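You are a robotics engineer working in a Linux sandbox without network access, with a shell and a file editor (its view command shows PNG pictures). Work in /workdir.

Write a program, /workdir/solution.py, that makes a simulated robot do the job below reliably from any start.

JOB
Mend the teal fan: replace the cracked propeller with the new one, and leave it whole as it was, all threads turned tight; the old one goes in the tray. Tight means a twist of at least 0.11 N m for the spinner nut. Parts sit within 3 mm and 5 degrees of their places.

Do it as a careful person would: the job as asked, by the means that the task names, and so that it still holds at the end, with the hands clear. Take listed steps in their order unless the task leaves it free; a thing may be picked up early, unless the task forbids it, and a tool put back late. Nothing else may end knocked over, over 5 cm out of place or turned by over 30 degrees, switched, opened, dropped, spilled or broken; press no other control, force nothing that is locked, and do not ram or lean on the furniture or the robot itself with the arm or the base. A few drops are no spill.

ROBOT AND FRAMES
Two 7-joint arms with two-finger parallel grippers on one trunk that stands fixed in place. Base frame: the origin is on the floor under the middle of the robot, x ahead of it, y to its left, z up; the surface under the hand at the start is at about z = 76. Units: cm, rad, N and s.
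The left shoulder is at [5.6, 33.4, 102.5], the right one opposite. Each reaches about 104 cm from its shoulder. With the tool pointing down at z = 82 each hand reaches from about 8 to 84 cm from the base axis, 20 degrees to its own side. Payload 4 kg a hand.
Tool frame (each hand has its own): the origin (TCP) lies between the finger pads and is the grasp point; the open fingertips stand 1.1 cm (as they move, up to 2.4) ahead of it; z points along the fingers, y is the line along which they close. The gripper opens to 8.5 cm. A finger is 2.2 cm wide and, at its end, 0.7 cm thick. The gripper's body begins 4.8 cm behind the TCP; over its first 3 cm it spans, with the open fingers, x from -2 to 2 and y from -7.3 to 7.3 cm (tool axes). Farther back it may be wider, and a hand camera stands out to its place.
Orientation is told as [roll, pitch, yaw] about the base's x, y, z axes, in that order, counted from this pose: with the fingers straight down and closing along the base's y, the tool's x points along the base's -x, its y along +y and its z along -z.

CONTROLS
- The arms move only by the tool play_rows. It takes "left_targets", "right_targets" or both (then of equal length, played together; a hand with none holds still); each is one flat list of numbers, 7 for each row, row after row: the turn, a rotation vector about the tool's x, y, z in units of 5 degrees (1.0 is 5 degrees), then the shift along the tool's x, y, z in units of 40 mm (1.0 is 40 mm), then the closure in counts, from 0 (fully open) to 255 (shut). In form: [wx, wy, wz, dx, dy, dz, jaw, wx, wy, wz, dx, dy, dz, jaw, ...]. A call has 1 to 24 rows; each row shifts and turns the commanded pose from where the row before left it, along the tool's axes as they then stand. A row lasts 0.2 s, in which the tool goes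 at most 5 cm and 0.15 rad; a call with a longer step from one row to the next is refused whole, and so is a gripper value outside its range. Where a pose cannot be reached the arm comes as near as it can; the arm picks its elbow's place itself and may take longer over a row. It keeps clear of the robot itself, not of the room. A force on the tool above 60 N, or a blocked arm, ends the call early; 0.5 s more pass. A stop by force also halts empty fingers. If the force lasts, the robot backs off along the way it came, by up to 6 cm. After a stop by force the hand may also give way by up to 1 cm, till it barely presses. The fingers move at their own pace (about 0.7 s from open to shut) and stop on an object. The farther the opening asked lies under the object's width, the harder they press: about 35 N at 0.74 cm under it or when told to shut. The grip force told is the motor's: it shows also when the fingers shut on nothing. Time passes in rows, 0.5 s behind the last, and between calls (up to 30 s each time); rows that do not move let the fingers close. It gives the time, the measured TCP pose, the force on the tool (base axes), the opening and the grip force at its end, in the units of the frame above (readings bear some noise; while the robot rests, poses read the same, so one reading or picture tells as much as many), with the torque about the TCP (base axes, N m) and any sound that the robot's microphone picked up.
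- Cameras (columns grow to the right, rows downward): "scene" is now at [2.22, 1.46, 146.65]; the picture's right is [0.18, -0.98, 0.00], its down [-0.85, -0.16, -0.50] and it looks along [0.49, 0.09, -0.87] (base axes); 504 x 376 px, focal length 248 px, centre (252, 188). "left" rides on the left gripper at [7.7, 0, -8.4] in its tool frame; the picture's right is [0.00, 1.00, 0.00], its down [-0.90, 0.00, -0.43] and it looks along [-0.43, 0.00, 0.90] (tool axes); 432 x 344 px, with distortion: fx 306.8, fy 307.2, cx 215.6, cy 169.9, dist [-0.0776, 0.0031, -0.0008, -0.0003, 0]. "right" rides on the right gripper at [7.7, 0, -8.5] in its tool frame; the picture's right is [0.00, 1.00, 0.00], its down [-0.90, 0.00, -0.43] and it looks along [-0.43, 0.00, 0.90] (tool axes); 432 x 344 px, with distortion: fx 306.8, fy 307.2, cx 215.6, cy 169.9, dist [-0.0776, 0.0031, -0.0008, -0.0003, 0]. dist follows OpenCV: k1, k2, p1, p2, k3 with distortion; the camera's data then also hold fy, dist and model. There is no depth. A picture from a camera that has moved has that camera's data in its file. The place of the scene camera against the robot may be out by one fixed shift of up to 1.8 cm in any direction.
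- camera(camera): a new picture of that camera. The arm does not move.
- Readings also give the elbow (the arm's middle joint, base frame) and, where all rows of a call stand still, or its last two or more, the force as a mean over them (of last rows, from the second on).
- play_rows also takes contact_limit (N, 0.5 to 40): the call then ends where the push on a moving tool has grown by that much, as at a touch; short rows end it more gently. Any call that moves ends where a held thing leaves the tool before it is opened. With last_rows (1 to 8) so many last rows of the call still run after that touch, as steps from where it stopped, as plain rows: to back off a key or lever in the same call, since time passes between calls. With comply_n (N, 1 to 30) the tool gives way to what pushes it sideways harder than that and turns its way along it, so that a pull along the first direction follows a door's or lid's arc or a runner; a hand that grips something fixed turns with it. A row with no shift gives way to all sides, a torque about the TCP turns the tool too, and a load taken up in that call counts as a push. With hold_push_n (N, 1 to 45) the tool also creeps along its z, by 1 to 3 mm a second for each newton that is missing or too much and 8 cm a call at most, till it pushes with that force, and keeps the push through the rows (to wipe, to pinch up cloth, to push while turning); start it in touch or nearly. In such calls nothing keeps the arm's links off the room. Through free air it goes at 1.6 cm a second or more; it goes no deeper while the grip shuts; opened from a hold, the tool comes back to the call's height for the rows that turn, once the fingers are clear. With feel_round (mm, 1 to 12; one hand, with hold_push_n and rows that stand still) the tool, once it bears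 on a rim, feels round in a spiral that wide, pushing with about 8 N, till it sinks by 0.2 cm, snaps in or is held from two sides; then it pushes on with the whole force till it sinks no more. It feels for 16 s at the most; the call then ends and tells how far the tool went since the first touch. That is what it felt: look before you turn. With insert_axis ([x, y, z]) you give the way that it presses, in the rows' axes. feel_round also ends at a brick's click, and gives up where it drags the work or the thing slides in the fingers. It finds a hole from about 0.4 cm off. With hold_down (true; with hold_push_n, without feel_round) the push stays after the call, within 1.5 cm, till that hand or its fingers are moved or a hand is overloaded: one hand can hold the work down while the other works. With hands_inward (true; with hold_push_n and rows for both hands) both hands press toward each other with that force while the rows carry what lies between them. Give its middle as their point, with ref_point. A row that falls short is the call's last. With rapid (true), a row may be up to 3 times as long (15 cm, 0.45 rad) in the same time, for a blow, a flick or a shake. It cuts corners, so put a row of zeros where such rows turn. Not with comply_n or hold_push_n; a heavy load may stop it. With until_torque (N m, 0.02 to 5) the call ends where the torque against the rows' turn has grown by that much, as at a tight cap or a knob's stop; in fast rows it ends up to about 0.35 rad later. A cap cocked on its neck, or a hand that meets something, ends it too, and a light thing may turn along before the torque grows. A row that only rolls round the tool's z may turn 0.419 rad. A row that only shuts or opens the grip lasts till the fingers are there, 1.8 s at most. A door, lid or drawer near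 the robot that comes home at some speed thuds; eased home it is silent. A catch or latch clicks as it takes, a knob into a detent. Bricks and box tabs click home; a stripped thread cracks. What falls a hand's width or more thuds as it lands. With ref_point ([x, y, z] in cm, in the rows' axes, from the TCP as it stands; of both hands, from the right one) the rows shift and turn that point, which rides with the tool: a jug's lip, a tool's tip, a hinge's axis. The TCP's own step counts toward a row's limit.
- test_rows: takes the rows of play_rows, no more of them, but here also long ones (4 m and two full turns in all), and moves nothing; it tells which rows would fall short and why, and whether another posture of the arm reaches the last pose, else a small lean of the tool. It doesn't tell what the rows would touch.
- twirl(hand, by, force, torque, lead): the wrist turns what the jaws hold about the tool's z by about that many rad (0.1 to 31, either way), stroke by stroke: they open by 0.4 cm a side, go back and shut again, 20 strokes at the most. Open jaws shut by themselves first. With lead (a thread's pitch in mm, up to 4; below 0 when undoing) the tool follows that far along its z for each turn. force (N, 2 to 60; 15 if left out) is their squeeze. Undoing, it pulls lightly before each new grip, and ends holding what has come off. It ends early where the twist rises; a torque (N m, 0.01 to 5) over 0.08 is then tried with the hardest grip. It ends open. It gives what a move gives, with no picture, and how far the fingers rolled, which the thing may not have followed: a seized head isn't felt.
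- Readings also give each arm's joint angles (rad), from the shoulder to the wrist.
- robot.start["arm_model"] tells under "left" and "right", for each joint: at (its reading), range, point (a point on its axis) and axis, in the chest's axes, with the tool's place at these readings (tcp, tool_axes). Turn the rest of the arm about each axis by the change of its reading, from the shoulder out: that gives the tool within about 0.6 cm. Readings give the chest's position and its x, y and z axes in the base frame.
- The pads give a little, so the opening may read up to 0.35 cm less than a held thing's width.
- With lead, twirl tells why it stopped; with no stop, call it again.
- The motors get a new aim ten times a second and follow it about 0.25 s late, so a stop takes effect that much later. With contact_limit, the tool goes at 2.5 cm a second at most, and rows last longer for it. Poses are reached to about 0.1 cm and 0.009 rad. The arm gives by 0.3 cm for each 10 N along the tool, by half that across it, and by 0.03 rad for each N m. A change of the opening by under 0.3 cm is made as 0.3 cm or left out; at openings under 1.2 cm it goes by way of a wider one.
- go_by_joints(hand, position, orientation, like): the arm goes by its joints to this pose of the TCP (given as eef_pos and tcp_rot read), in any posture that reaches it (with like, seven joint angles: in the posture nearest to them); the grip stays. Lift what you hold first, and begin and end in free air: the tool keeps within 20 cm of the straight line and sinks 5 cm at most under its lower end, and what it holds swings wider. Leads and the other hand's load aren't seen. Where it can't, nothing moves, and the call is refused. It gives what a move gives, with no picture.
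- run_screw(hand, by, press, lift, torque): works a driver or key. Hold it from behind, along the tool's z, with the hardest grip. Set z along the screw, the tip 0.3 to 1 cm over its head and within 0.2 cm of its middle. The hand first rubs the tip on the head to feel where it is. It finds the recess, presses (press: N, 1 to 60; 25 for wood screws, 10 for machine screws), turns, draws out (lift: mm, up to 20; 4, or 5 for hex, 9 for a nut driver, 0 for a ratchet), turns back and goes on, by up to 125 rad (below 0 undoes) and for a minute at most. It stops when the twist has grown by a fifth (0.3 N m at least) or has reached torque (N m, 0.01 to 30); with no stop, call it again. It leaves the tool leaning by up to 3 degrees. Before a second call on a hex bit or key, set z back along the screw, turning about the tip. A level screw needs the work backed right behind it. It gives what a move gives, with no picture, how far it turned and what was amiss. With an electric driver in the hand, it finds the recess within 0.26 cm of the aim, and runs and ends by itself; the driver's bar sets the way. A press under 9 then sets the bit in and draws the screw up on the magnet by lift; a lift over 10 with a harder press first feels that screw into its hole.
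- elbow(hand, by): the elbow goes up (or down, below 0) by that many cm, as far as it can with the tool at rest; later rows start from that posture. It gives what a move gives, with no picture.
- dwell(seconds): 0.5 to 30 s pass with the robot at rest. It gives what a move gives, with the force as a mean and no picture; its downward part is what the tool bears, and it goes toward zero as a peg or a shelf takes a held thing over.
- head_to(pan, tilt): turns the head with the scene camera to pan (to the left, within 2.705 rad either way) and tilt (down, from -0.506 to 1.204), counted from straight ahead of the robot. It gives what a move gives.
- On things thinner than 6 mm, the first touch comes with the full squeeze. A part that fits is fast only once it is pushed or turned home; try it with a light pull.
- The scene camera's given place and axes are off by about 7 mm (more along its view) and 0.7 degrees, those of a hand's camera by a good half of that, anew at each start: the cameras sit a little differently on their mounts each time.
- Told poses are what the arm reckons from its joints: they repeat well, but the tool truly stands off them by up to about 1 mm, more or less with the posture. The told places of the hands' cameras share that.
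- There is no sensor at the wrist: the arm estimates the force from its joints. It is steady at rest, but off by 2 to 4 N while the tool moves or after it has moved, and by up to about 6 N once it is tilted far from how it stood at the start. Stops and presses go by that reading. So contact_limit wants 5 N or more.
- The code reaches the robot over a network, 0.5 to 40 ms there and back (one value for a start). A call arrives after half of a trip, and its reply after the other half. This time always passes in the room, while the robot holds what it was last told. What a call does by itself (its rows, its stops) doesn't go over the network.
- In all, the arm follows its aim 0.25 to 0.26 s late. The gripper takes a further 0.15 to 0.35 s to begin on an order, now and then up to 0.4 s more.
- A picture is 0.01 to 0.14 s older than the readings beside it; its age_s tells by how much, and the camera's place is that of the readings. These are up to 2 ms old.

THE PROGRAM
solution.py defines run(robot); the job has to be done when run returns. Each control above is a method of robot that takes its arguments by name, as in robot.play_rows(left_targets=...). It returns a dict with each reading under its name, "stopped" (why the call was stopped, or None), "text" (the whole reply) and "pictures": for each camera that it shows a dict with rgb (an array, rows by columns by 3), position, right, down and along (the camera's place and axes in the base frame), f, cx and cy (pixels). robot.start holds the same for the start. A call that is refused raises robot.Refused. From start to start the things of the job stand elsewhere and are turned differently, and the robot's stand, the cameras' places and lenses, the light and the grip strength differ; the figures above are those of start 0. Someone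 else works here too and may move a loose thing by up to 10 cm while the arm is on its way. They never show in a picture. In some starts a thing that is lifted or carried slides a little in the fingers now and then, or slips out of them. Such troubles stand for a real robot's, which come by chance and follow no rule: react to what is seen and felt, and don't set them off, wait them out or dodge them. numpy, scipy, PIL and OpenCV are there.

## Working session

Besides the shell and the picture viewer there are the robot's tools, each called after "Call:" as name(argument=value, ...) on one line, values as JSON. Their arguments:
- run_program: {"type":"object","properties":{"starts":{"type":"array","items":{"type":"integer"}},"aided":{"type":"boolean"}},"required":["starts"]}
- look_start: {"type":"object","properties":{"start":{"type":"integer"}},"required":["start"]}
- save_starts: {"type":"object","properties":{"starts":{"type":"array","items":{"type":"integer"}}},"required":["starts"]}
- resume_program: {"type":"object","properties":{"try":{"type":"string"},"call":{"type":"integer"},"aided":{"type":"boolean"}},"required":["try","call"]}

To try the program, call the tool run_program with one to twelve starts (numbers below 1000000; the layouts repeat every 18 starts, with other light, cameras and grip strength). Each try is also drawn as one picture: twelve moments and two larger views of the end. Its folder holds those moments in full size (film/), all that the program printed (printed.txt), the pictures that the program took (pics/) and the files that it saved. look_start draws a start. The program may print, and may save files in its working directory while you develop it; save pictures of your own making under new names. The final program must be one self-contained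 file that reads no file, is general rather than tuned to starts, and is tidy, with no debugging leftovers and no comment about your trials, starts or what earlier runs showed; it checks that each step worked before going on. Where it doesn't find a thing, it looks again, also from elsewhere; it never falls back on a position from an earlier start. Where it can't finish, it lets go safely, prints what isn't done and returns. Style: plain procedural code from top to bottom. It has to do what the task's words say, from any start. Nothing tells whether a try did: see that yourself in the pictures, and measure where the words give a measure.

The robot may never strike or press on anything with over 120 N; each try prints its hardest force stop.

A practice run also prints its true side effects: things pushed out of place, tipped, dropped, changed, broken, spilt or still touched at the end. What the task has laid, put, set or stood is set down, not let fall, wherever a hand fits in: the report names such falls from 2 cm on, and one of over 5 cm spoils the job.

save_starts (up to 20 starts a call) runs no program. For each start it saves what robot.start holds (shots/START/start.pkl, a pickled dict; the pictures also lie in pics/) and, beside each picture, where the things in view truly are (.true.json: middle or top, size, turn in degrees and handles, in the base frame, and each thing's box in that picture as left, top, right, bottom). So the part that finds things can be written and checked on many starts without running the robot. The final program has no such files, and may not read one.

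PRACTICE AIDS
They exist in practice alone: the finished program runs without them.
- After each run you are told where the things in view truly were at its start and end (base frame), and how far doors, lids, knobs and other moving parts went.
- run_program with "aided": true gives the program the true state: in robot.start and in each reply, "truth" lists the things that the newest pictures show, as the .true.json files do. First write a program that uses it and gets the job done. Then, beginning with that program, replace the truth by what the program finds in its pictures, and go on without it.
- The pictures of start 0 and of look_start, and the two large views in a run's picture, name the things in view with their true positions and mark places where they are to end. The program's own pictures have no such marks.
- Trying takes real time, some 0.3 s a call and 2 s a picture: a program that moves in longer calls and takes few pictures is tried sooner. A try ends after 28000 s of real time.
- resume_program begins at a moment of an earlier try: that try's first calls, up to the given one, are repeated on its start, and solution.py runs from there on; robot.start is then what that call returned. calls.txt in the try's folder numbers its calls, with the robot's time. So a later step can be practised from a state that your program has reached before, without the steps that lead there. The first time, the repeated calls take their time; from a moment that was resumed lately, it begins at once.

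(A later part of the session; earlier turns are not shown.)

View /workdir/v/b.png

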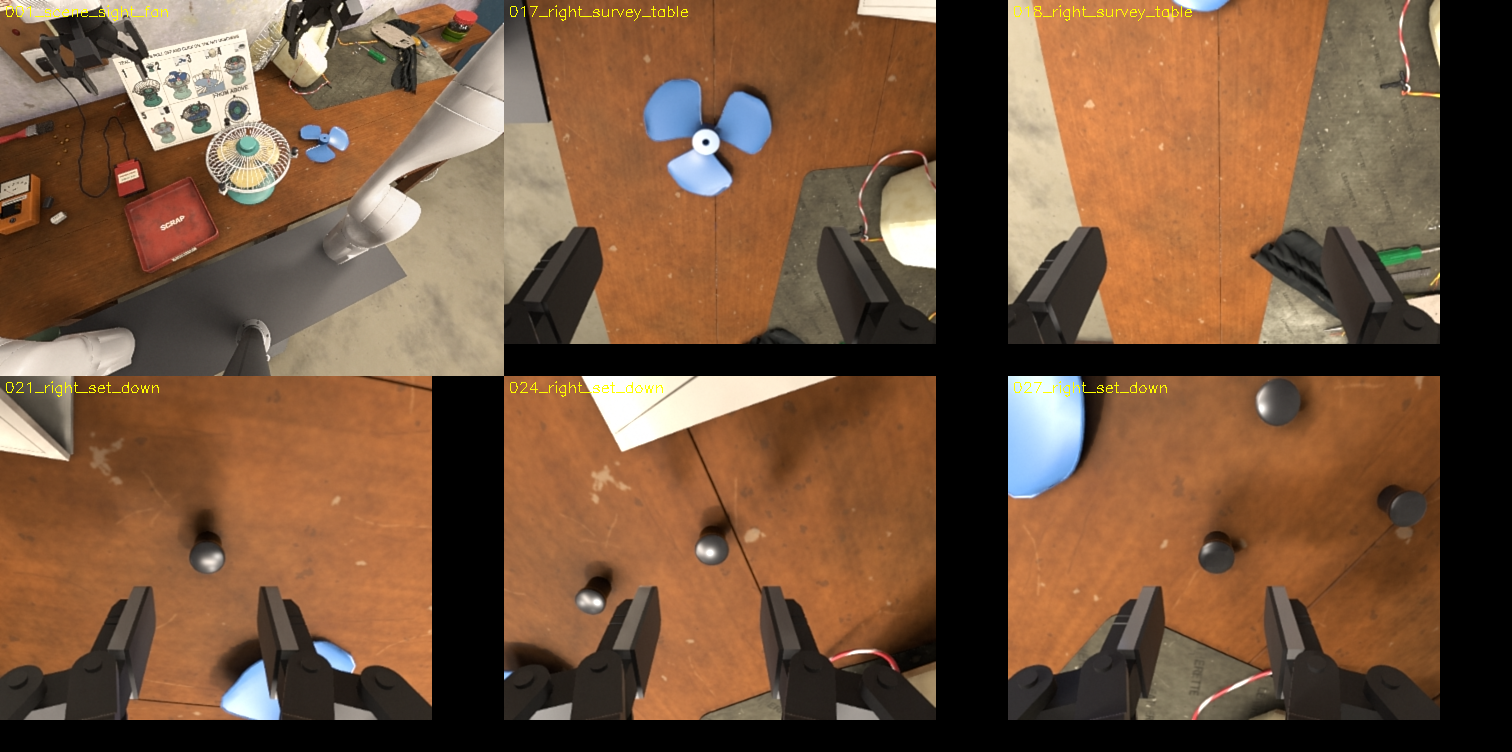

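View /workdir/runs/020_start6/film.png

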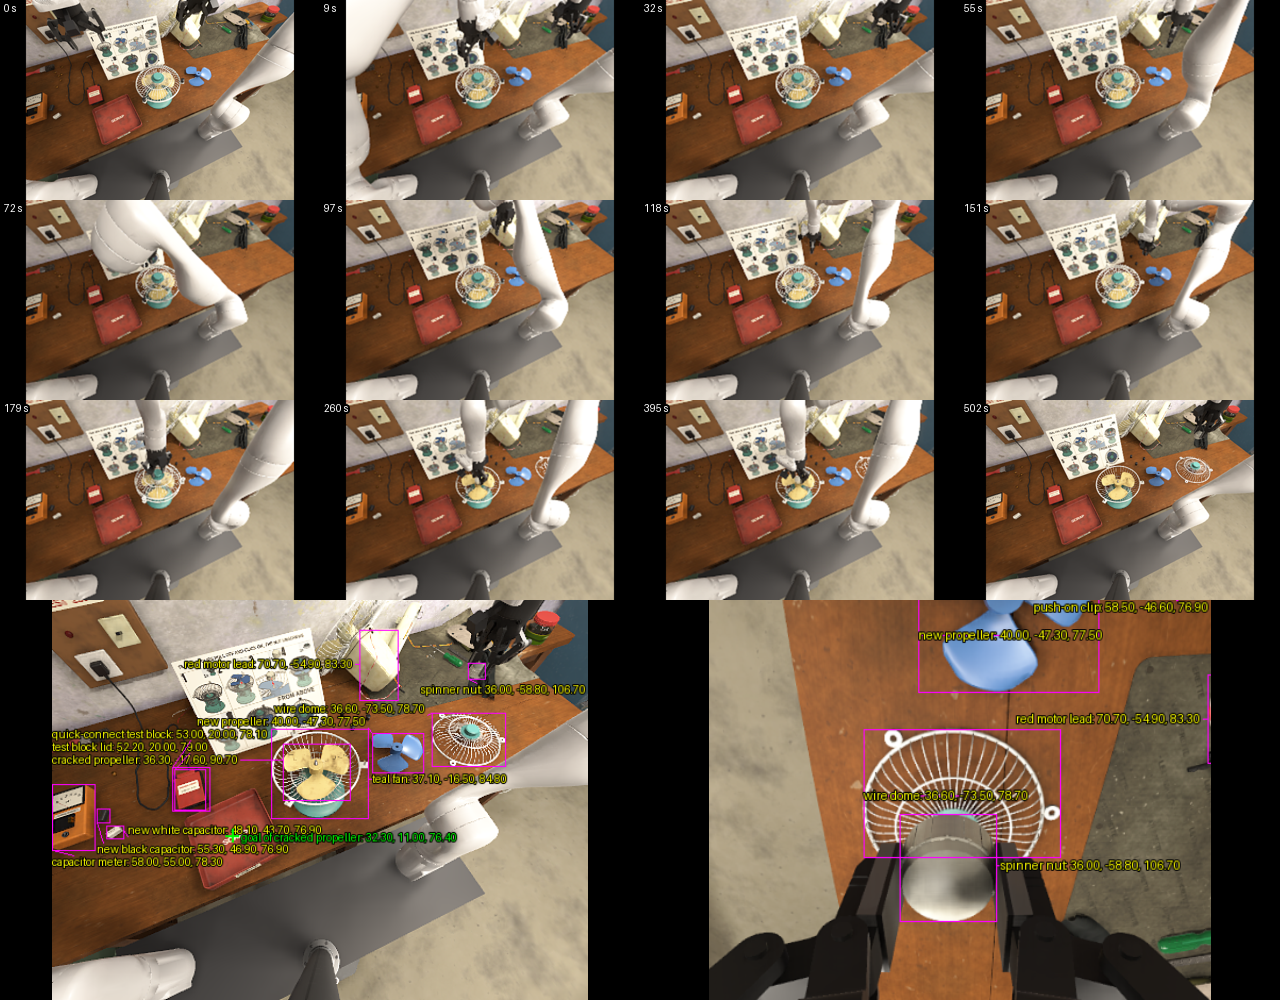

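```bash
cd /workdir && cat dev/part1.py
```

```text
"""Mend the teal fan: take off clips, dome and nut, swap the propeller, and close it again.

Lengths are in cm and angles in rad, in the base frame.  A pose is [x, y, z, roll, pitch, yaw];
the pose of a part is that of the middle of its underside.
"""
import cv2
import numpy as np
from scipy.optimize import least_squares
from scipy.spatial.transform import Rotation

TABLE = 76.0
OVER_FAN = TABLE + 26.5
THIRD = 2 * np.pi / 3
POST_CIRCLE = 12.7
THREAD = 1.25  # mm a turn
TIGHT = 0.19  # N m
SHOULDER = {'left': np.array([5.6, 33.4, 102.5]), 'right': np.array([5.6, -33.4, 102.5])}
MID_YAW = {'left': 2.4, 'right': -2.4}
FINGERS_DOWN = np.diag([-1.0, 1.0, -1.0])

# Hue in degrees, saturation and value from 0 to 255, each as (least, most).
COLOURS = {'teal': ((110, 195), (35, 255), (35, 255)), 'blue': ((198, 240), (40, 255), (25, 255)),
           'yellow': ((35, 65), (60, 175), (50, 255)), 'red': ((-20, 16), (100, 255), (35, 255)),
           'wood': ((16, 36), (105, 255), (22, 255)), 'pale': ((-60, 300), (0, 85), (85, 255)),
           'grey': ((-60, 300), (0, 105), (0, 235))}

job = {}


class Setback(Exception):
    """A step went wrong in a way that another attempt may put right."""


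# ---------------------------------------------------------------- geometry

def level_turn(angle):
    return np.array([[np.cos(angle), -np.sin(angle)], [np.sin(angle), np.cos(angle)]])


def heading(angle):
    return np.array([np.cos(angle), np.sin(angle)])


def disc(radius):
    return circle(radius, 0, 20)[None, :, :2]


def nearest(angle, wanted, period=2 * np.pi):
    """The angle, shifted by whole periods to lie as near as it can to the wanted one."""
    return angle + period * np.round((wanted - angle) / period)


def apart(one, other):
    return np.linalg.norm(np.subtract(one[:2], other[:2]))


# ---------------------------------------------------------------- outlines of the things
# An outline is a list of points [x, y, z, tangent (3), wire width]; a width of 0 marks an edge.

def circle(radius, z, count, wire=0.0, x=0.0, half_arc=np.pi):
    t = ((np.arange(count) + 0.5) / count * 2 - 1) * half_arc
    flat = np.zeros(count)
    return np.stack([x + radius * np.cos(t), radius * np.sin(t), flat + z,
                     -np.sin(t), np.cos(t), flat, flat + wire], 1)


def line(start, end, count, wire=0.0):
    start, way = np.array(start, float), np.subtract(end, start)
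    t = (np.arange(count)[:, None] + 0.5) / count
    return np.c_[start + t * way, np.tile(way / np.linalg.norm(way), (count, 1)), np.full(count, wire)]


def all_round(times, *pieces):
    piece = np.vstack(pieces)
    turns = Rotation.from_euler('z', np.arange(times)[:, None] * 2 * np.pi / times).as_matrix()
    return np.vstack([np.c_[piece[:, :3] @ t.T, piece[:, 3:6] @ t.T, piece[:, 6]] for t in turns])


DOME_RING = circle(7.0, 3.82, 72, 0.3)
DOME_RINGS = np.vstack([DOME_RING, circle(11.44, 0.55, 72, 0.45)])
DOME = np.vstack([DOME_RINGS, circle(1.92, 5.65, 16),
                  all_round(48, line((4.0, 0, 3.7), (8.8, 0, 3.4), 3, 0.15))])
EYELET = np.vstack([circle(1.06, 0.55, 20), circle(0.45, 0.55, 10)])
EYELETS = all_round(3, circle(1.06, 0.6, 16, x=POST_CIRCLE, half_arc=2.4),
                    circle(0.45, 0.6, 8, x=POST_CIRCLE))
POST = np.vstack([circle(0.19, 0, 12), line((0, 0.28, -0.25), (0, 0.28, -1), 5),
                  line((0, -0.28, -0.25), (0, -0.28, -1), 5)])
CLIPS_ON = all_round(3, circle(0.93, 2.28, 20, x=POST_CIRCLE))
CAGE_RIM = circle(11.45, 0.0, 96, 0.5)
CAGE = np.vstack([CAGE_RIM, circle(11.7, 0.0, 48), circle(11.2, 0.0, 48),
                  all_round(48, line((7.8, 0, -3.42), (10.0, 0, -3.05), 2, 0.15))])
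BRACKETS = all_round(3, line((11.9, 0.92, 0.1), (13.7, 0.92, 0.1), 6),
                     line((11.9, -0.92, 0.1), (13.7, -0.92, 0.1), 6),
                     line((13.75, -0.9, 0.1), (13.75, 0.9, 0.1), 6))
CLIP = np.vstack([circle(0.93, 1.76, 32), circle(0.76, 0.0, 10, half_arc=1.1)])
NUT = np.vstack([circle(1.53, 2.25, 36), circle(1.62, 0.0, 14, half_arc=1.1)])
HUB = np.vstack([circle(1.89, 2.98, 36), circle(0.4, 2.86, 16)])
BLADE = np.array([(1.5, -0.7), (5.3, -4.7), (7.2, -4.4), (9.0, -2.0), (9.4, 0.6), (8.6, 3.0), (6.2, 4.8),
                  (4.6, 4.2), (1.5, 0.7)])
BLADES = np.array([BLADE @ level_turn(k * THIRD).T for k in range(3)])
TRAY = 11.2 * np.array([[(1, 1), (-1, 1), (-1, -1), (1, -1)]])

# Per kind of part: outline, radius, height of the TCP over its underside, width in the fingers,
# opening before the grip, and the heights of its underside on the fan: where it meets the shaft or
# post, where it comes to rest, and where it is home.
KINDS = {
    'clip': dict(outline=CLIP, plain=0.5, radius=1.0, grip=2.75, width=1.85, gape=4.2, meets=17.6, rests=16.48, home=16.3),
    'nut': dict(outline=NUT, plain=0.5, radius=1.7, grip=3.0, width=3.34, gape=5.6, meets=17.6, rests=16.95, home=16.2),
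    'hub': dict(outline=HUB, plain=0.5, radius=9.5, grip=4.25, width=3.72, gape=6.0, meets=17.65, rests=13.22, home=13.22),
    'dome': dict(outline=DOME, plain=0.35, radius=13.8, grip=6.35, width=4.38, gape=7.2, meets=17.4, rests=15.78, home=15.78)}
SPOKE_TURNS = np.linspace(-1, 1, 24) * np.pi / 48
SEARCH = [(0, 0)] + [radius * heading(k * np.pi / 3 + turn) for radius, turn in ((0.15, 0), (0.28, 0.5)) for k in range(6)]
FAN_Z = TABLE + KINDS['dome']['home']


# ---------------------------------------------------------------- pictures

def make_view(picture, mount):
    """A picture with its camera's place and axes, corrected by the error of the camera's mount."""
    axes = np.array([picture['right'], picture['down'], picture['along']], float).T
    return dict(picture=picture, layers={}, at=np.array(picture['position'], float) + axes @ mount[:3],
                axes=axes @ Rotation.from_rotvec(mount[3:]).as_matrix())


def blurred(view, blur):
    return cv2.GaussianBlur(np.asarray(view['picture']['rgb'], np.float32), (0, 0), blur)


def project(view, points):
    """Pixel places and depths of points of the base frame."""
    picture = view['picture']
    seen = (points - view['at']) @ view['axes']
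    depth = np.maximum(seen[..., 2], 0.1)
    x, y = seen[..., 0] / depth, seen[..., 1] / depth
    k1, k2, p1, p2, k3 = picture.get('dist', np.zeros(5))
    r2 = np.minimum(x * x + y * y, 2.0)
    bulge = 1 + r2 * (k1 + r2 * (k2 + r2 * k3))
    u = picture['cx'] + picture['f'] * (x * bulge + 2 * p1 * x * y + p2 * (r2 + 2 * x * x))
    v = picture['cy'] + picture.get('fy', picture['f']) * (y * bulge + 2 * p2 * x * y + p1 * (r2 + 2 * y * y))
    return np.stack([u, v], -1), depth


def sample(image, pixels, outside=0):
    return cv2.remap(image, pixels.astype(np.float32), None, cv2.INTER_LINEAR, borderValue=(outside,) * 4)


def layers(view, blur):
    """The picture's whiteness and its colour gradients, on a log scale so that shade matters little."""
    if blur not in view['layers']:
        image = np.log(blurred(view, blur) + 25)
        view['layers'][blur] = (image.min(2), cv2.Sobel(image, cv2.CV_32F, 1, 0) / 8,
                                cv2.Sobel(image, cv2.CV_32F, 0, 1) / 8)
    return view['layers'][blur]


def evidence(view, outline, poses, blur):
    """For each pose, how plainly the picture shows the outline there, from 0 to 1."""
    turns = Rotation.from_euler('xyz', poses[:, 3:] * [1, 1, 0]) * Rotation.from_euler('z', poses[:, 5:])
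    turns = turns.as_matrix().transpose(0, 2, 1)
    points = outline[:, :3] @ turns + poses[:, None, :3]
    pixels, depth = project(view, points)
    along = project(view, points + 0.05 * outline[:, 3:6] @ turns)[0] - pixels
    across = along[..., ::-1] * [1, -1] / (np.linalg.norm(along, axis=-1, keepdims=True) + 1e-9)
    white, slope_u, slope_v = layers(view, blur)
    total = np.zeros(len(poses))
    wire = outline[:, 6] > 0
    if wire.any():
        half = 0.5 * outline[wire, 6] * view['picture']['f'] / depth[:, wire] + blur + 0.7
        middle, side = pixels[:, wire], across[:, wire] * half[..., None]
        one, other = sample(white, middle + side, 9), sample(white, middle - side, 9)
        ridge = sample(white, middle + 0.2 * side) + sample(white, middle - 0.2 * side) - one - other
        total += np.tanh(np.maximum(ridge - 0.3 * np.abs(one - other), 0) / 0.8).sum(1)
    if not wire.all():
        middle, side = pixels[:, ~wire], across[:, ~wire]
        step = sample(slope_u, middle) * side[..., :1] + sample(slope_v, middle) * side[..., 1:]
        step = np.linalg.norm(step, axis=-1) * (blur + 0.7)
        total += (step / (step + 0.1)).sum(1)
    return total / len(outline)


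def support(views, outline, poses, blur=0.7):
    poses = np.atleast_2d(poses)
    return np.concatenate([np.mean([evidence(view, outline, poses[i:i + 2000], blur) for view in views], 0)
                           for i in range(0, len(poses), 2000)])


def fit(views, outline, pose, spread, blurs=(1.5, 1.0, 0.7)):
    """The pose near the given one at which the outline fits best, and its support there."""
    draws = np.random.default_rng(0)
    pose, scatter = np.array(pose, float), np.diag(np.square(spread, dtype=float))
    for blur in np.repeat(blurs, 4):
        poses = draws.multivariate_normal(pose, scatter, 320, check_valid='ignore', method='eigh')
        best = poses[np.argsort(-support(views, outline, poses, blur))[:24]]
        pose, scatter = best.mean(0), 1.6 * np.cov(best.T)
    return pose, support(views, outline, pose)[0]


def scan(views, outline, pose, reach, step, blur):
    """The pose, shifted over a level grid, at which the outline fits best."""
    shifts = np.arange(-reach, reach + step / 2, step)
    poses = np.tile(np.array(pose, float), (len(shifts) ** 2, 1))
    poses[:, :2] += np.stack(np.meshgrid(shifts, shifts), -1).reshape(-1, 2)
    return poses[support(views, outline, poses, blur).argmax()]


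def best_turn(views, outline, pose, turns):
    """The pose, turned by one of the given angles, that fits best; in doubt, the unturned one."""
    poses = np.tile(pose, (len(turns), 1))
    poses[:, 5] += turns
    return poses[(support(views, outline, poses, 1.0) + 0.04 * (turns == 0)).argmax()]


def fit_guard(views, wires, lugs, pose, spread):
    """Fit a wire guard: its 48 spokes give the fine yaw and its three lugs the coarse one."""
    pose = best_turn(views, wires, pose, SPOKE_TURNS)
    pose = best_turn(views, lugs, pose, np.arange(-8, 8) * np.pi / 24)
    return fit(views, wires, pose, [*spread, 0.005], (1.0, 0.7))


def colour_map(view, colour, centre, z, reach, step):
    """Where a level plane shows the colour, as a grid in x and y, with the places of its cells."""
    shifts = np.arange(-reach, reach + step / 2, step)
    x, y = np.meshgrid(centre[0] + shifts, centre[1] + shifts, indexing='ij')
    places = np.stack([x, y, np.full_like(x, z)], -1)
    hsv = cv2.cvtColor(blurred(view, 0.8) / 255, cv2.COLOR_RGB2HSV) * [1, 255, 255]
    hsv[..., 0] = (hsv[..., 0] + 60) % 360 - 60
    shows = np.zeros(hsv.shape[:2], np.float32)
    for name in colour.split(' or '):
        least, most = np.array(COLOURS[name]).T
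        shows[np.all((hsv >= least) & (hsv <= most), -1)] = 1
    for finger in view.get('fingers', ()):
        cv2.fillConvexPoly(shows, finger, 0)
    return sample(shows, project(view, places)[0]), places


def match(view, colour, corners, centre, z, reach, step, turns=(0.0,), not_at=()):
    """The pose at which polygons of a colour stand out most from their border, and how well (up to 1)."""
    size = np.linalg.norm(corners, axis=-1).max()
    border = int(np.ceil(min(1.5, 0.7 * size) / step))
    half = int(np.ceil(size / step)) + border + 1
    shows, places = colour_map(view, colour, centre, z, reach + half * step, step)
    for place in not_at:
        shows[np.linalg.norm(places[..., :2] - place[:2], axis=-1) < size + 0.8] = 0
    best = (-2.0, None)
    for turn in turns:
        inside = np.zeros((2 * half + 1,) * 2, np.uint8)
        for polygon in corners @ level_turn(turn).T:
            cv2.fillPoly(inside, [np.round((polygon[:, ::-1] / step + half) * 16).astype(np.int32)], 1, shift=4)
        round_it = cv2.dilate(inside, cv2.getStructuringElement(cv2.MORPH_ELLIPSE, (2 * border + 1,) * 2)) - inside
        scores = cv2.matchTemplate(shows, np.float32(inside / inside.sum() - round_it / round_it.sum()), cv2.TM_CCORR)
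        i, j = np.unravel_index(scores.argmax(), scores.shape)
        if scores[i, j] > best[0]:
            best = (scores[i, j], np.array([*places[i + half, j + half], 0, 0, turn]))
    return best[1], best[0]


def facing(view, pose):
    """The pose of a round part, turned so that its outline's foot is on the camera's side."""
    towards = view['at'][:2] - pose[:2]
    return np.array([*pose[:5], np.arctan2(towards[1], towards[0])])


def blade_angle(view, colour, hub):
    """The yaw of a propeller's blades round its hub."""
    return match(view, colour, BLADES, hub, hub[2] + 1.2, 0.2, 0.2, np.arange(120) * THIRD / 120)[0][5]
```

```bash
cd /workdir && cat dev/part2.py | head -520
```

```text
def pin_down(view, part, guess):
    """The exact pose of a part that stands upright within a centimetre of a guess, or None."""
    kind = part['kind']
    if kind == 'dome':
        pose = scan([view], DOME_RING, guess, 1.2, 0.15, 1.5)
        pose, score = fit_guard([view], DOME, EYELETS, pose, [0.08, 0.08, 0, 0, 0])
    else:
        outline = KINDS[kind]['outline']
        pose = scan([view], outline, facing(view, guess), 1.2 if kind == 'hub' else 0.6, 0.06, 1.0)
        pose, score = fit([view], outline, pose, [0.04, 0.04, 0, 0, 0, 0], (1.0, 0.7))
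        pose[5] = blade_angle(view, part['colour'], pose) if kind == 'hub' else guess[5]
    return pose if score > KINDS[kind]['plain'] else None


def spot(view, part, reach):
    """The pose of a part that stands on the table within reach of its last known place, or None."""
    last = part['pose']
    shape, height, step, turns = {
        'clip': (disc(0.95), 1.6, 0.15, [0]), 'nut': (disc(1.65), 1.7, 0.2, [0]),
        'hub': (BLADES, 1.2, 0.4, np.arange(12) * THIRD / 12), 'dome': (disc(3.0), 4.2, 0.3, [0])}[part['kind']]
    not_at = [other['pose'] for other in job['parts']
              if other is not part and other['kind'] == part['kind'] == 'clip' and other['on'] == 'table']
    for _ in range(5):
        rough, score = match(view, part['colour'], shape, last, last[2] + height, reach, step, turns, not_at)
        if score < 0.35:
            break
        pose = pin_down(view, part, upright(rough, last[2], last[5]))
        if pose is not None:
            return pose
        not_at.append(rough)
    return None


def mount_error(pictures, fan):
    """Work out how a hand camera sits on its mount, from pictures of the dome's ring from several sides.

    Gives the error, the fan's pose, and by how far the pictures still disagree."""
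    mount, ring = np.zeros(6), DOME_RING[:, :3].mean(0)
    for spread, blurs in ((0.5, (2.5, 1.5, 0.7)), (0.1, (1.0, 0.7))):
        seen = []
        for picture in pictures:
            view = make_view(picture, mount)
            pose = fit([view], DOME_RING, fan, [spread, spread, spread, 0, 0, 0], blurs)[0]
            seen.append((pose[:3] + ring - view['at']) @ view['axes'])

        def misses(guess):
            views = [make_view(picture, guess[:6]) for picture in pictures]
            off = [view['at'] + view['axes'] @ place - ring - [*guess[6:], FAN_Z] for view, place in zip(views, seen)]
            return np.r_[np.ravel(off), guess[:3] * 0.08, guess[3:6] * 4.0]

        result = least_squares(misses, np.r_[mount, fan[:2]])
        mount, fan = result.x[:6], np.r_[result.x[6:], fan[2:]]
    return mount, fan, np.abs(result.fun[:-6]).max()


# ---------------------------------------------------------------- the arms

def order(control, **arguments):
    reply = getattr(job['robot'], control)(**arguments)
    if 'right_eef_pos' in reply:
        job['reading'] = reply
    job['heard'] += ' '.join(row for row in reply['text'].splitlines() if row.startswith('heard'))
    return reply


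def look(camera):
    """A new view; that of a hand's camera comes with the outlines of its fingers."""
    view = make_view(order('camera', camera=camera)['pictures'][camera], job['mount'][camera])
    if camera != 'scene':
        tool, half = measured(camera), job['reading'][camera + '_width'] / 2
        tip = 2.5 - 1.2 * (half / 4.25) ** 3
        corners = np.array([(x, half + y, z) for x in (-1.3, 1.3)
                            for y, z in ((-0.1, tip), (1.8, tip), (5, -2), (5, -6), (-0.1, -6))])
        view['fingers'] = [
            cv2.convexHull(np.int32(project(view, tool[:3] + corners * [1, side, 1] @ tool_axes(tool).T)[0]))
            for side in (-1, 1)]
    return view


def tool_axes(pose):
    return Rotation.from_euler('xyz', pose[3:]).as_matrix() @ FINGERS_DOWN


def measured(hand):
    """The tool's pose as read, its yaw counted on from the turn of the last joint."""
    reading = job['reading']
    pose = np.r_[reading[hand + '_eef_pos'], reading[hand + '_tcp_rot']]
    wound = reading[hand + '_joint angles'][6] - 2.45
    pose[5] = nearest(pose[5], wound if hand == 'right' else -wound)
    return pose


def upright(place, z, yaw):
    return np.array([place[0], place[1], z, 0, 0, yaw])


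def raised(pose, by):
    return pose + [0, 0, by, 0, 0, 0]


def ceiling(hand, place):
    """The greatest height at which the hand, pointing down, reaches a place."""
    return SHOULDER[hand][2] - 31 + np.sqrt(max(73.0 ** 2 - apart(place, SHOULDER[hand]) ** 2, 0))


def check_hold(hand):
    part = job['held'][hand]
    if part and job['reading'][hand + '_width'] < KINDS[part['kind']]['width'] - 0.7:
        part['pose'] = upright(measured(hand), TABLE, part['pose'][5])
        part['on'], job['held'][hand] = 'lost', None
        raise Setback(f"the {part['name']} has slipped out of the fingers")


def play(hand, goal, step, **stops):
    """Play the rows that lead straight from the hand's aim to a pose."""
    start = job['aim'][hand]
    way = goal - start
    count = int(max(1, np.ceil(np.linalg.norm(way[:3]) / step), np.ceil(np.linalg.norm(way[3:]) / 0.13)))
    poses = [start + way * i / count for i in range(count + 1)] + [goal, goal]
    rows = []
    for here, there in zip(poses, poses[1:]):
        back = tool_axes(here).T
        turn = Rotation.from_matrix(back @ tool_axes(there)).as_rotvec()
        rows.append([*np.degrees(turn) / 5, *back @ (there - here)[:3] / 4, job['jaw'][hand]])
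    for i in range(0, len(rows), 24):
        reply = order('play_rows', **{hand + '_targets': np.ravel(rows[i:i + 24]).tolist()}, **stops)
        if reply['stopped']:
            break
    job['aim'][hand] = goal
    if reply['stopped'] and 'as much as was asked' not in reply['stopped']:
        job['aim'][hand] = measured(hand)
        order('dwell', seconds=1.0)
        check_hold(hand)
        raise Setback(f"the {hand} hand was stopped: {reply['stopped']}")
    return reply


def move(hand, goal, step=3.5):
    """Go straight to a pose through free air."""
    for _ in range(2):
        length = np.linalg.norm((goal - job['aim'][hand])[:3])
        reply = play(hand, goal, step)
        check_hold(hand)
        miss = measured(hand) - goal
        if np.linalg.norm(miss[:3]) < 0.5:
            job['aim'][hand] = goal + miss * np.repeat([min(0.35 + length / 25, 1.0), 0.35], 3)
            return
        if 'out of reach' in reply['text'] or np.linalg.norm(reply[hand + '_wrist_force']) > 10:
            break
        job['aim'][hand] = goal + miss
    raise Setback(f'the {hand} hand fell short of {np.round(goal[:3])}')


def feel(hand, rise, force, step=0.15):
    """Go straight up or down till the hand meets a resistance.  Tells whether it did."""
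    start = job['aim'][hand]
    touched = bool(play(hand, raised(start, rise), max(step, abs(rise) / 21.9), contact_limit=force)['stopped'])
    here = raised(start, measured(hand)[2] - start[2])
    if touched:
        job['aim'][hand] = here
    elif abs(here[2] - job['aim'][hand][2]) > 0.25:
        play(hand, here, 0.3)
    check_hold(hand)
    return touched


def travel(hand, goal):
    """Go to a pose by rising, crossing at a safe height and sinking."""
    start, fan = job['aim'][hand], job['fan']
    if apart(start, goal) > 1.0 or abs(goal[5] - start[5]) > 0.2:
        passes = min(apart(start + (goal - start) * share, fan) for share in np.linspace(0, 1, 21))
        level = OVER_FAN if passes < 30 else TABLE + 13
        if start[2] < level - 0.5:
            move(hand, raised(start, min(level, ceiling(hand, start)) - start[2]))
        over = raised(goal, max(min(level, ceiling(hand, goal)) - goal[2], 0))
        move(hand, over)
        if over[2] - goal[2] < 0.1:
            return
    move(hand, goal, 2.0)


def hover(hand, place, z, yaw):
    """Go over a place, as near to the height as the arm reaches, and look."""
    travel(hand, upright(place, min(z, ceiling(hand, place)), yaw))
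    return look(hand)


def set_jaw(hand, opening):
    job['jaw'][hand] = float(np.clip(255 * (1 - opening / 8.55), 0, 255))
    return order('play_rows', **{hand + '_targets': [0, 0, 0, 0, 0, 0, job['jaw'][hand]]})[hand + '_width']


def twirl(nut, by, torque):
    """Set the fingers at the nut's height and turn it; gives how far they rolled and why they stopped."""
    kind = KINDS['nut']
    if job['jaw']['right'] < 255:
        move('right', upright(nut['pose'], nut['pose'][2] + kind['grip'], job['aim']['right'][5]), 0.3)
    reply = order('twirl', hand='right', by=by, force=20, torque=torque, lead=float(np.copysign(THREAD, by)))
    rolled, why = float(reply.get('fingers rolled', 0)), str(reply['stopped'] or '')
    job['aim']['right'] = measured('right')
    job['jaw']['right'] = 255.0 if reply['right_finger_force'] > 8 else 255 * (1 - reply['right_width'] / 8.55)
    nut['pose'][2] = np.clip(nut['pose'][2] - rolled / (2 * np.pi) * THREAD / 10, TABLE + kind['home'], TABLE + kind['rests'])
    if reply['right_width'] < kind['width'] - 0.7:
        raise Setback('the fingers have lost the spinner nut')
    return rolled, why


def stand_aside(hand):
    side = 1 if hand == 'left' else -1
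    y = side * max(45, side * job['fan'][1] + 42)
    travel(hand, upright((36, y), OVER_FAN + 6, side * np.pi / 2))


def clear_yaw(hand, place, wanted, period):
    """Of the yaws a whole number of periods from the wanted one, the nearest that keeps the hand off the fan."""
    best = (np.inf, wanted)
    for yaw in wanted + period * np.arange(-24, 25):
        if abs(yaw - MID_YAW[hand]) < 2.1:
            corners = place[:2] + np.array([(-11, 3), (-11, -3), (0, 8), (0, -8), (5, 0)]) @ level_turn(yaw).T
            room = min(apart(corner, job['fan']) for corner in corners) - 15
            best = min(best, (abs(yaw - wanted) + 3 * max(-room, 0), yaw))
    return best[1]


# ---------------------------------------------------------------- finding things

def glance(pan):
    order('head_to', pan=float(pan), tilt=1.0)
    order('dwell', seconds=0.5)
    return look('scene')


def glances():
    """Pictures from the head: first as it stands, then turned to several sides."""
    yield look('scene')
    for pan in (0.0, -0.6, 0.6):
        yield glance(pan)


def sight_fan():
    """The rough pose of the closed fan: a teal knob in the middle of two wire rings."""
    for view in glances():
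        refuted = []
        for _ in range(6):
            knob = match(view, 'teal', disc(2.7), (45, 0), FAN_Z + 4.6, 50, 0.4, not_at=refuted)[0]
            pose, score = fit([view], DOME_RINGS, upright(knob, FAN_Z, 0), [0.4, 0.4, 0.8, 0, 0, 0])
            if score > 0.28:
                return upright(knob, FAN_Z, 0)
            refuted.append(knob)
    raise Setback("the fan isn't to be seen")


def sight(name, colour, shape, z, period):
    """The rough pose of a large coloured thing, from the head."""
    for view in glances():
        pose, score = match(view, colour, shape, (45, 0), z, 85, 0.5, np.arange(12) * period / 12)
        if score > 0.4:
            return pose
    raise Setback(f"the {name} isn't to be seen")


def calibrate(hand):
    """Look at the closed fan from several sides, for the camera's mount and the fan's pose."""
    side = np.sign(MID_YAW[hand])
    for _ in range(3):
        view = hover(hand, job['fan'], OVER_FAN + 7.5, side * 0.5)
        rough = scan([view], DOME_RING, job['fan'], 14, 0.25, 2.0)
        pose, score = fit([view], DOME_RING, rough, [0.2, 0.2, 0.4, 0, 0, 0])
        if score < 0.4:
            raise Setback("the dome isn't where it was seen from afar")
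        moved, job['fan'] = apart(pose, job['fan']), upright(pose, FAN_Z, job['fan'][5])
        if moved < 5:
            break
    fan = job['fan']
    pictures = [view['picture']]
    for shift, rise, yaw in (((0, 0), 0.5, 1.5), ((0, 0), 7.5, 2.5), ((0, 0), 0.5, 3.5), ((0, 0), 7.5, 4.3),
                             ((2, 6 * side), 5.5, 3.1)):
        pictures.append(hover(hand, fan[:2] + shift, OVER_FAN + rise, side * yaw)['picture'])
    mount, fan, disagreement = mount_error(pictures, fan)
    if disagreement > 0.15:
        raise Setback(f"the {hand} camera's pictures of the fan disagree")
    job['mount'][hand] = mount
    views = [make_view(picture, mount) for picture in pictures]
    job['fan'] = fit_guard(views, DOME, np.vstack([EYELETS, CLIPS_ON]), fan, [0.03, 0.03, 0, 0, 0])[0]


def measure_fan(hand):
    """Measure the fan's pose anew from two sides, following it if it has been moved."""
    closed = job['dome']['on'] == 'fan'
    ring, wires, lugs = (DOME_RING, DOME, np.vstack([EYELETS, CLIPS_ON])) if closed else (CAGE_RIM, CAGE, BRACKETS)
    yaws = sorted(MID_YAW[hand] + np.array([-1.2, 1.2]), key=lambda yaw: abs(yaw - job['aim'][hand][5]))
    for _ in range(3):
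        views = [hover(hand, job['fan'], OVER_FAN + 4, yaw) for yaw in yaws]
        pose = scan(views, ring, job['fan'], 1.0, 0.1, 1.0)
        if support(views, ring, pose)[0] < 0.3:
            pose = scan(views, ring, job['fan'], 14, 0.25, 2.0)
            pose = scan(views, ring, pose, 0.5, 0.1, 1.0)
        pose, score = fit_guard(views, wires, lugs, pose, [0.06, 0.06, 0, 0, 0])
        if score < 0.25:
            break
        moved, job['fan'] = apart(pose, job['fan']), pose
        if moved < 2:
            return views
    raise Setback("the fan isn't where it was")


def place_on_fan(part, height='home'):
    """The pose that a part has on the fan."""
    fan = job['fan']
    place = fan[:2] + part['circle'] * heading(fan[5] + part['turn'])
    return upright(place, TABLE + KINDS[part['kind']][height], fan[5] + part['turn'])


def survey_table():
    """Map the bare wood on the right of the fan, where parts can be set down."""
    fan, wood = job['fan'], 0
    for shift in (24, 50):
        view = hover('right', (42, fan[1] - shift), OVER_FAN + 8, -np.pi / 2)
        shows, places = colour_map(view, 'wood', (40, fan[1] - 45), TABLE, 50, 0.5)
        wood = np.maximum(wood, shows)
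    bare = cv2.medianBlur(np.uint8(wood > 0.5), 7)
    job['room'] = 0.5 * cv2.distanceTransform(np.pad(bare, 1), cv2.DIST_L2, 5)[1:-1, 1:-1]
    job['places'] = places[..., :2]


def free_place(part):
    """A place on the table with room for the part and the fingers, handy to the fan."""
    places, radius = job['places'], KINDS[part['kind']]['radius']

    def distance(pose):
        return np.linalg.norm(places - pose[:2], axis=-1)

    room = np.minimum(job['room'], distance(job['fan']) - (17 if radius > 5 else 23))
    for other in job['parts']:
        taken = other['pose'] if other['on'] == 'table' else other.get('parking')
        if other is not part and taken is not None:
            room = np.minimum(room, distance(taken) - KINDS[other['kind']]['radius'])
    reach = distance(SHOULDER['right'])
    merit = np.minimum(room - radius, 3 if radius > 5 else 6) - 0.04 * distance(job['fan'])
    merit[(reach < 32) | (reach > 61)] = -np.inf
    best = np.unravel_index(merit.argmax(), merit.shape)
    if room[best] < (0.8 * radius if radius > 5 else 4):
        raise Setback(f"there is no room on the table for the {part['name']}")
    return places[best]


def find(hand, part):
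    """Find a loose part: where it was last seen, else from higher up and from the sides."""
    last = part['pose']
    for shift in ((0, 0), (0, 14), (0, -14), (12, 0), (-10, 0)):
        place = last[:2] + shift
        if ceiling(hand, place) > OVER_FAN:
            view = hover(hand, place, OVER_FAN, MID_YAW[hand])
            pose = spot(view, part, 16 + np.abs(shift).max())
            if pose is not None:
                part['pose'], part['on'] = pose, 'table'
                return
    if part['kind'] == 'hub':
        rough = sight(part['name'], part['colour'], BLADES, TABLE + 1.2, THIRD)
        part['pose'] = upright(rough, TABLE, rough[5])
    raise Setback(f"the {part['name']} isn't where it was")


def find_tray(colour):
    for _ in range(3):
        view = hover('left', job['tray'][:2] - (0, 7), OVER_FAN + 4, np.pi / 2)
        pose, score = match(view, colour, TRAY, job['tray'], TABLE + 3.4, 14, 0.25, np.arange(30) * np.pi / 60)
        if score < 0.55:
            pose = sight('tray', colour, TRAY, TABLE + 3, np.pi / 2)
        moved, job['tray'] = apart(pose, job['tray']), pose
        if score >= 0.55 and moved < 4:
            return
    raise Setback("the tray isn't where it was")


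# ---------------------------------------------------------------- handling parts

def held_pose(hand):
    """The pose of the held part, going by the hand."""
    part, tool = job['held'][hand], measured(hand)
    turn = tool_axes(tool) @ part['turn_in_hand']
    yaw, pitch, roll = Rotation.from_matrix(turn).as_euler('zyx')
    return np.array([*(tool[:3] + tool_axes(tool) @ part['place_in_hand']), roll, pitch, yaw])


def note_hold(hand, part, pose):
    """Note that the hand holds the part, and how, given the part's present pose."""
    tool = measured(hand)
    part['place_in_hand'] = tool_axes(tool).T @ (pose - tool)[:3]
    part['turn_in_hand'] = tool_axes(tool).T @ Rotation.from_euler('zyx', pose[:2:-1]).as_matrix()
    part['on'], job['held'][hand] = 'hand', part


def tool_for(hand, pose, yaw):
    """The tool's pose, near the given yaw, that brings the held part upright to a pose."""
    part = job['held'][hand]
    axes = Rotation.from_euler('z', pose[5]).as_matrix() @ part['turn_in_hand'].T
    angles = Rotation.from_matrix(axes @ FINGERS_DOWN).as_euler('xyz')
    period = {'dome': 2 * np.pi, 'hub': THIRD}.get(part['kind'])
    turn = nearest(angles[2], yaw, period) - angles[2] if period else yaw - angles[2]
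    axes = Rotation.from_euler('z', turn).as_matrix() @ axes
    return np.r_[pose[:3] - axes @ part['place_in_hand'], angles + [0, 0, turn]]


def look_in_hand(hand):
    """See how the held part lies in the fingers; gives the picture and how far the part has slid."""
    part, view, expected = job['held'][hand], look(hand), held_pose(hand)
    if part['kind'] == 'dome':
        pose = fit([view], DOME_RING, expected, [0.2, 0.2, 0.3, 0.02, 0.02, 0], (2.5, 1.5, 1.0))[0]
        pose, score = fit_guard([view], DOME, EYELETS, pose, [0.04, 0.04, 0.04, 0.005, 0.005])
        slid = max(np.linalg.norm((pose - expected)[:3]), POST_CIRCLE * abs(pose[5] - expected[5]))
    else:
        outline = KINDS[part['kind']]['outline']
        pose = scan([view], outline, facing(view, expected), 0.8, 0.05, 1.0)
        pose, score = fit([view], outline, pose, [0.03, 0.03, 0, 0, 0, 0], (1.0, 0.7))
        pose[5], slid = expected[5], apart(pose, expected)
    if score < 0.8 * KINDS[part['kind']]['plain']:
        return view, np.inf
    note_hold(hand, part, pose)
    return view, slid


def reach_for(hand, part, yaw):
    """Bring the open fingers down round a part, watching that it stays where it is."""
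    kind = KINDS[part['kind']]
    set_jaw(hand, kind['gape'])
    for _ in range(4):
        pose = part['pose']
        rise = 4.5 if kind['radius'] < 5 or part['on'] == 'fan' else 10
        view = hover(hand, pose, pose[2] + kind['grip'] + rise, yaw)
        seen = pin_down(view, part, pose) if part['on'] == 'fan' else spot(view, part, 8)
        if seen is None:
            return False
        part['pose'] = seen
        if apart(seen, pose) < 0.8:
            break
    grasp = upright(part['pose'], part['pose'][2] + kind['grip'], yaw)
    move(hand, raised(grasp, 4.0), 2.0)
    if feel(hand, grasp[2] - job['aim'][hand][2], 9, 0.45):
        raise Setback(f"the fingers met something on their way down to the {part['name']}")
    return True


def grip(hand, part):
    kind = KINDS[part['kind']]
    width = set_jaw(hand, 0)
    if abs(width - kind['width']) > 0.3:
        set_jaw(hand, kind['gape'])
        raise Setback(f"the fingers didn't close on the {part['name']}")
    note_hold(hand, part, part['pose'])
    look_in_hand(hand)


def pick_up(hand, part):
    """Take a part from the table."""
    for _ in range(3):
        if part['on'] == 'lost':
            find(hand, part)
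        wanted = nearest(part['pose'][5] + np.pi, -np.pi) if part['kind'] == 'dome' else part['yaw']
        yaw = clear_yaw(hand, part['pose'], wanted, THIRD if part['kind'] == 'dome' else np.pi / 8)
        if reach_for(hand, part, yaw):
            grip(hand, part)
            move(hand, raised(job['aim'][hand], 3), 1.0)
            return
        part['on'] = 'lost'
    raise Setback(f"the {part['name']} couldn't be made out")


def open_and_rise(hand):
    """Open the fingers a little if they are shut, and draw the hand straight up."""
    if job['jaw'][hand] == 255:
        set_jaw(hand, job['reading'][hand + '_width'] + 2.4)
    move(hand, raised(job['aim'][hand], 5), 1.5)


def let_go(hand, on):
    part = job['held'][hand]
    part['pose'], part['on'], job['held'][hand] = held_pose(hand) * [1, 1, 1, 0, 0, 1], on, None
    open_and_rise(hand)


def set_down(hand, place, z, on):
    """Lower the held part till it stands on a level surface, let go, and check that it stands there."""
    part = job['held'][hand]
    yaw = clear_yaw(hand, place, part['yaw'], np.pi / 8)
    turn = yaw - measured(hand)[5]
    goal = tool_for(hand, upright(place, z, held_pose(hand)[5] + turn), yaw)
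    travel(hand, raised(goal, 4.5))
    if not feel(hand, -3.0, 8, 0.5):
        feel(hand, -2.6, 6)
    if held_pose(hand)[2] > z + 1.2:
        raise Setback(f"the {part['name']} met something before it stood")
    let_go(hand, on)
    part['pose'][2] = z
    pose = pin_down(look(hand), part, part['pose'])
    if pose is None:
        part['on'] = 'lost'
    else:
        part['pose'] = pose


def park(hand):
    part = job['held'][hand]
    part['parking'] = free_place(part)
    set_down(hand, part['parking'], TABLE, 'table')


def reach_on_fan(hand, part):
    """Bring the open fingers round a part that sits on the fan, measuring the fan again if it isn't there."""
    for _ in range(2):
        part['pose'] = np.r_[place_on_fan(part)[:2], part['pose'][2], place_on_fan(part)[3:]]
        if reach_for(hand, part, part['yaw']):
            return
        measure_fan(hand)
    raise Setback(f"the {part['name']} couldn't be made out on the fan")


def lift_off(hand, part):
```

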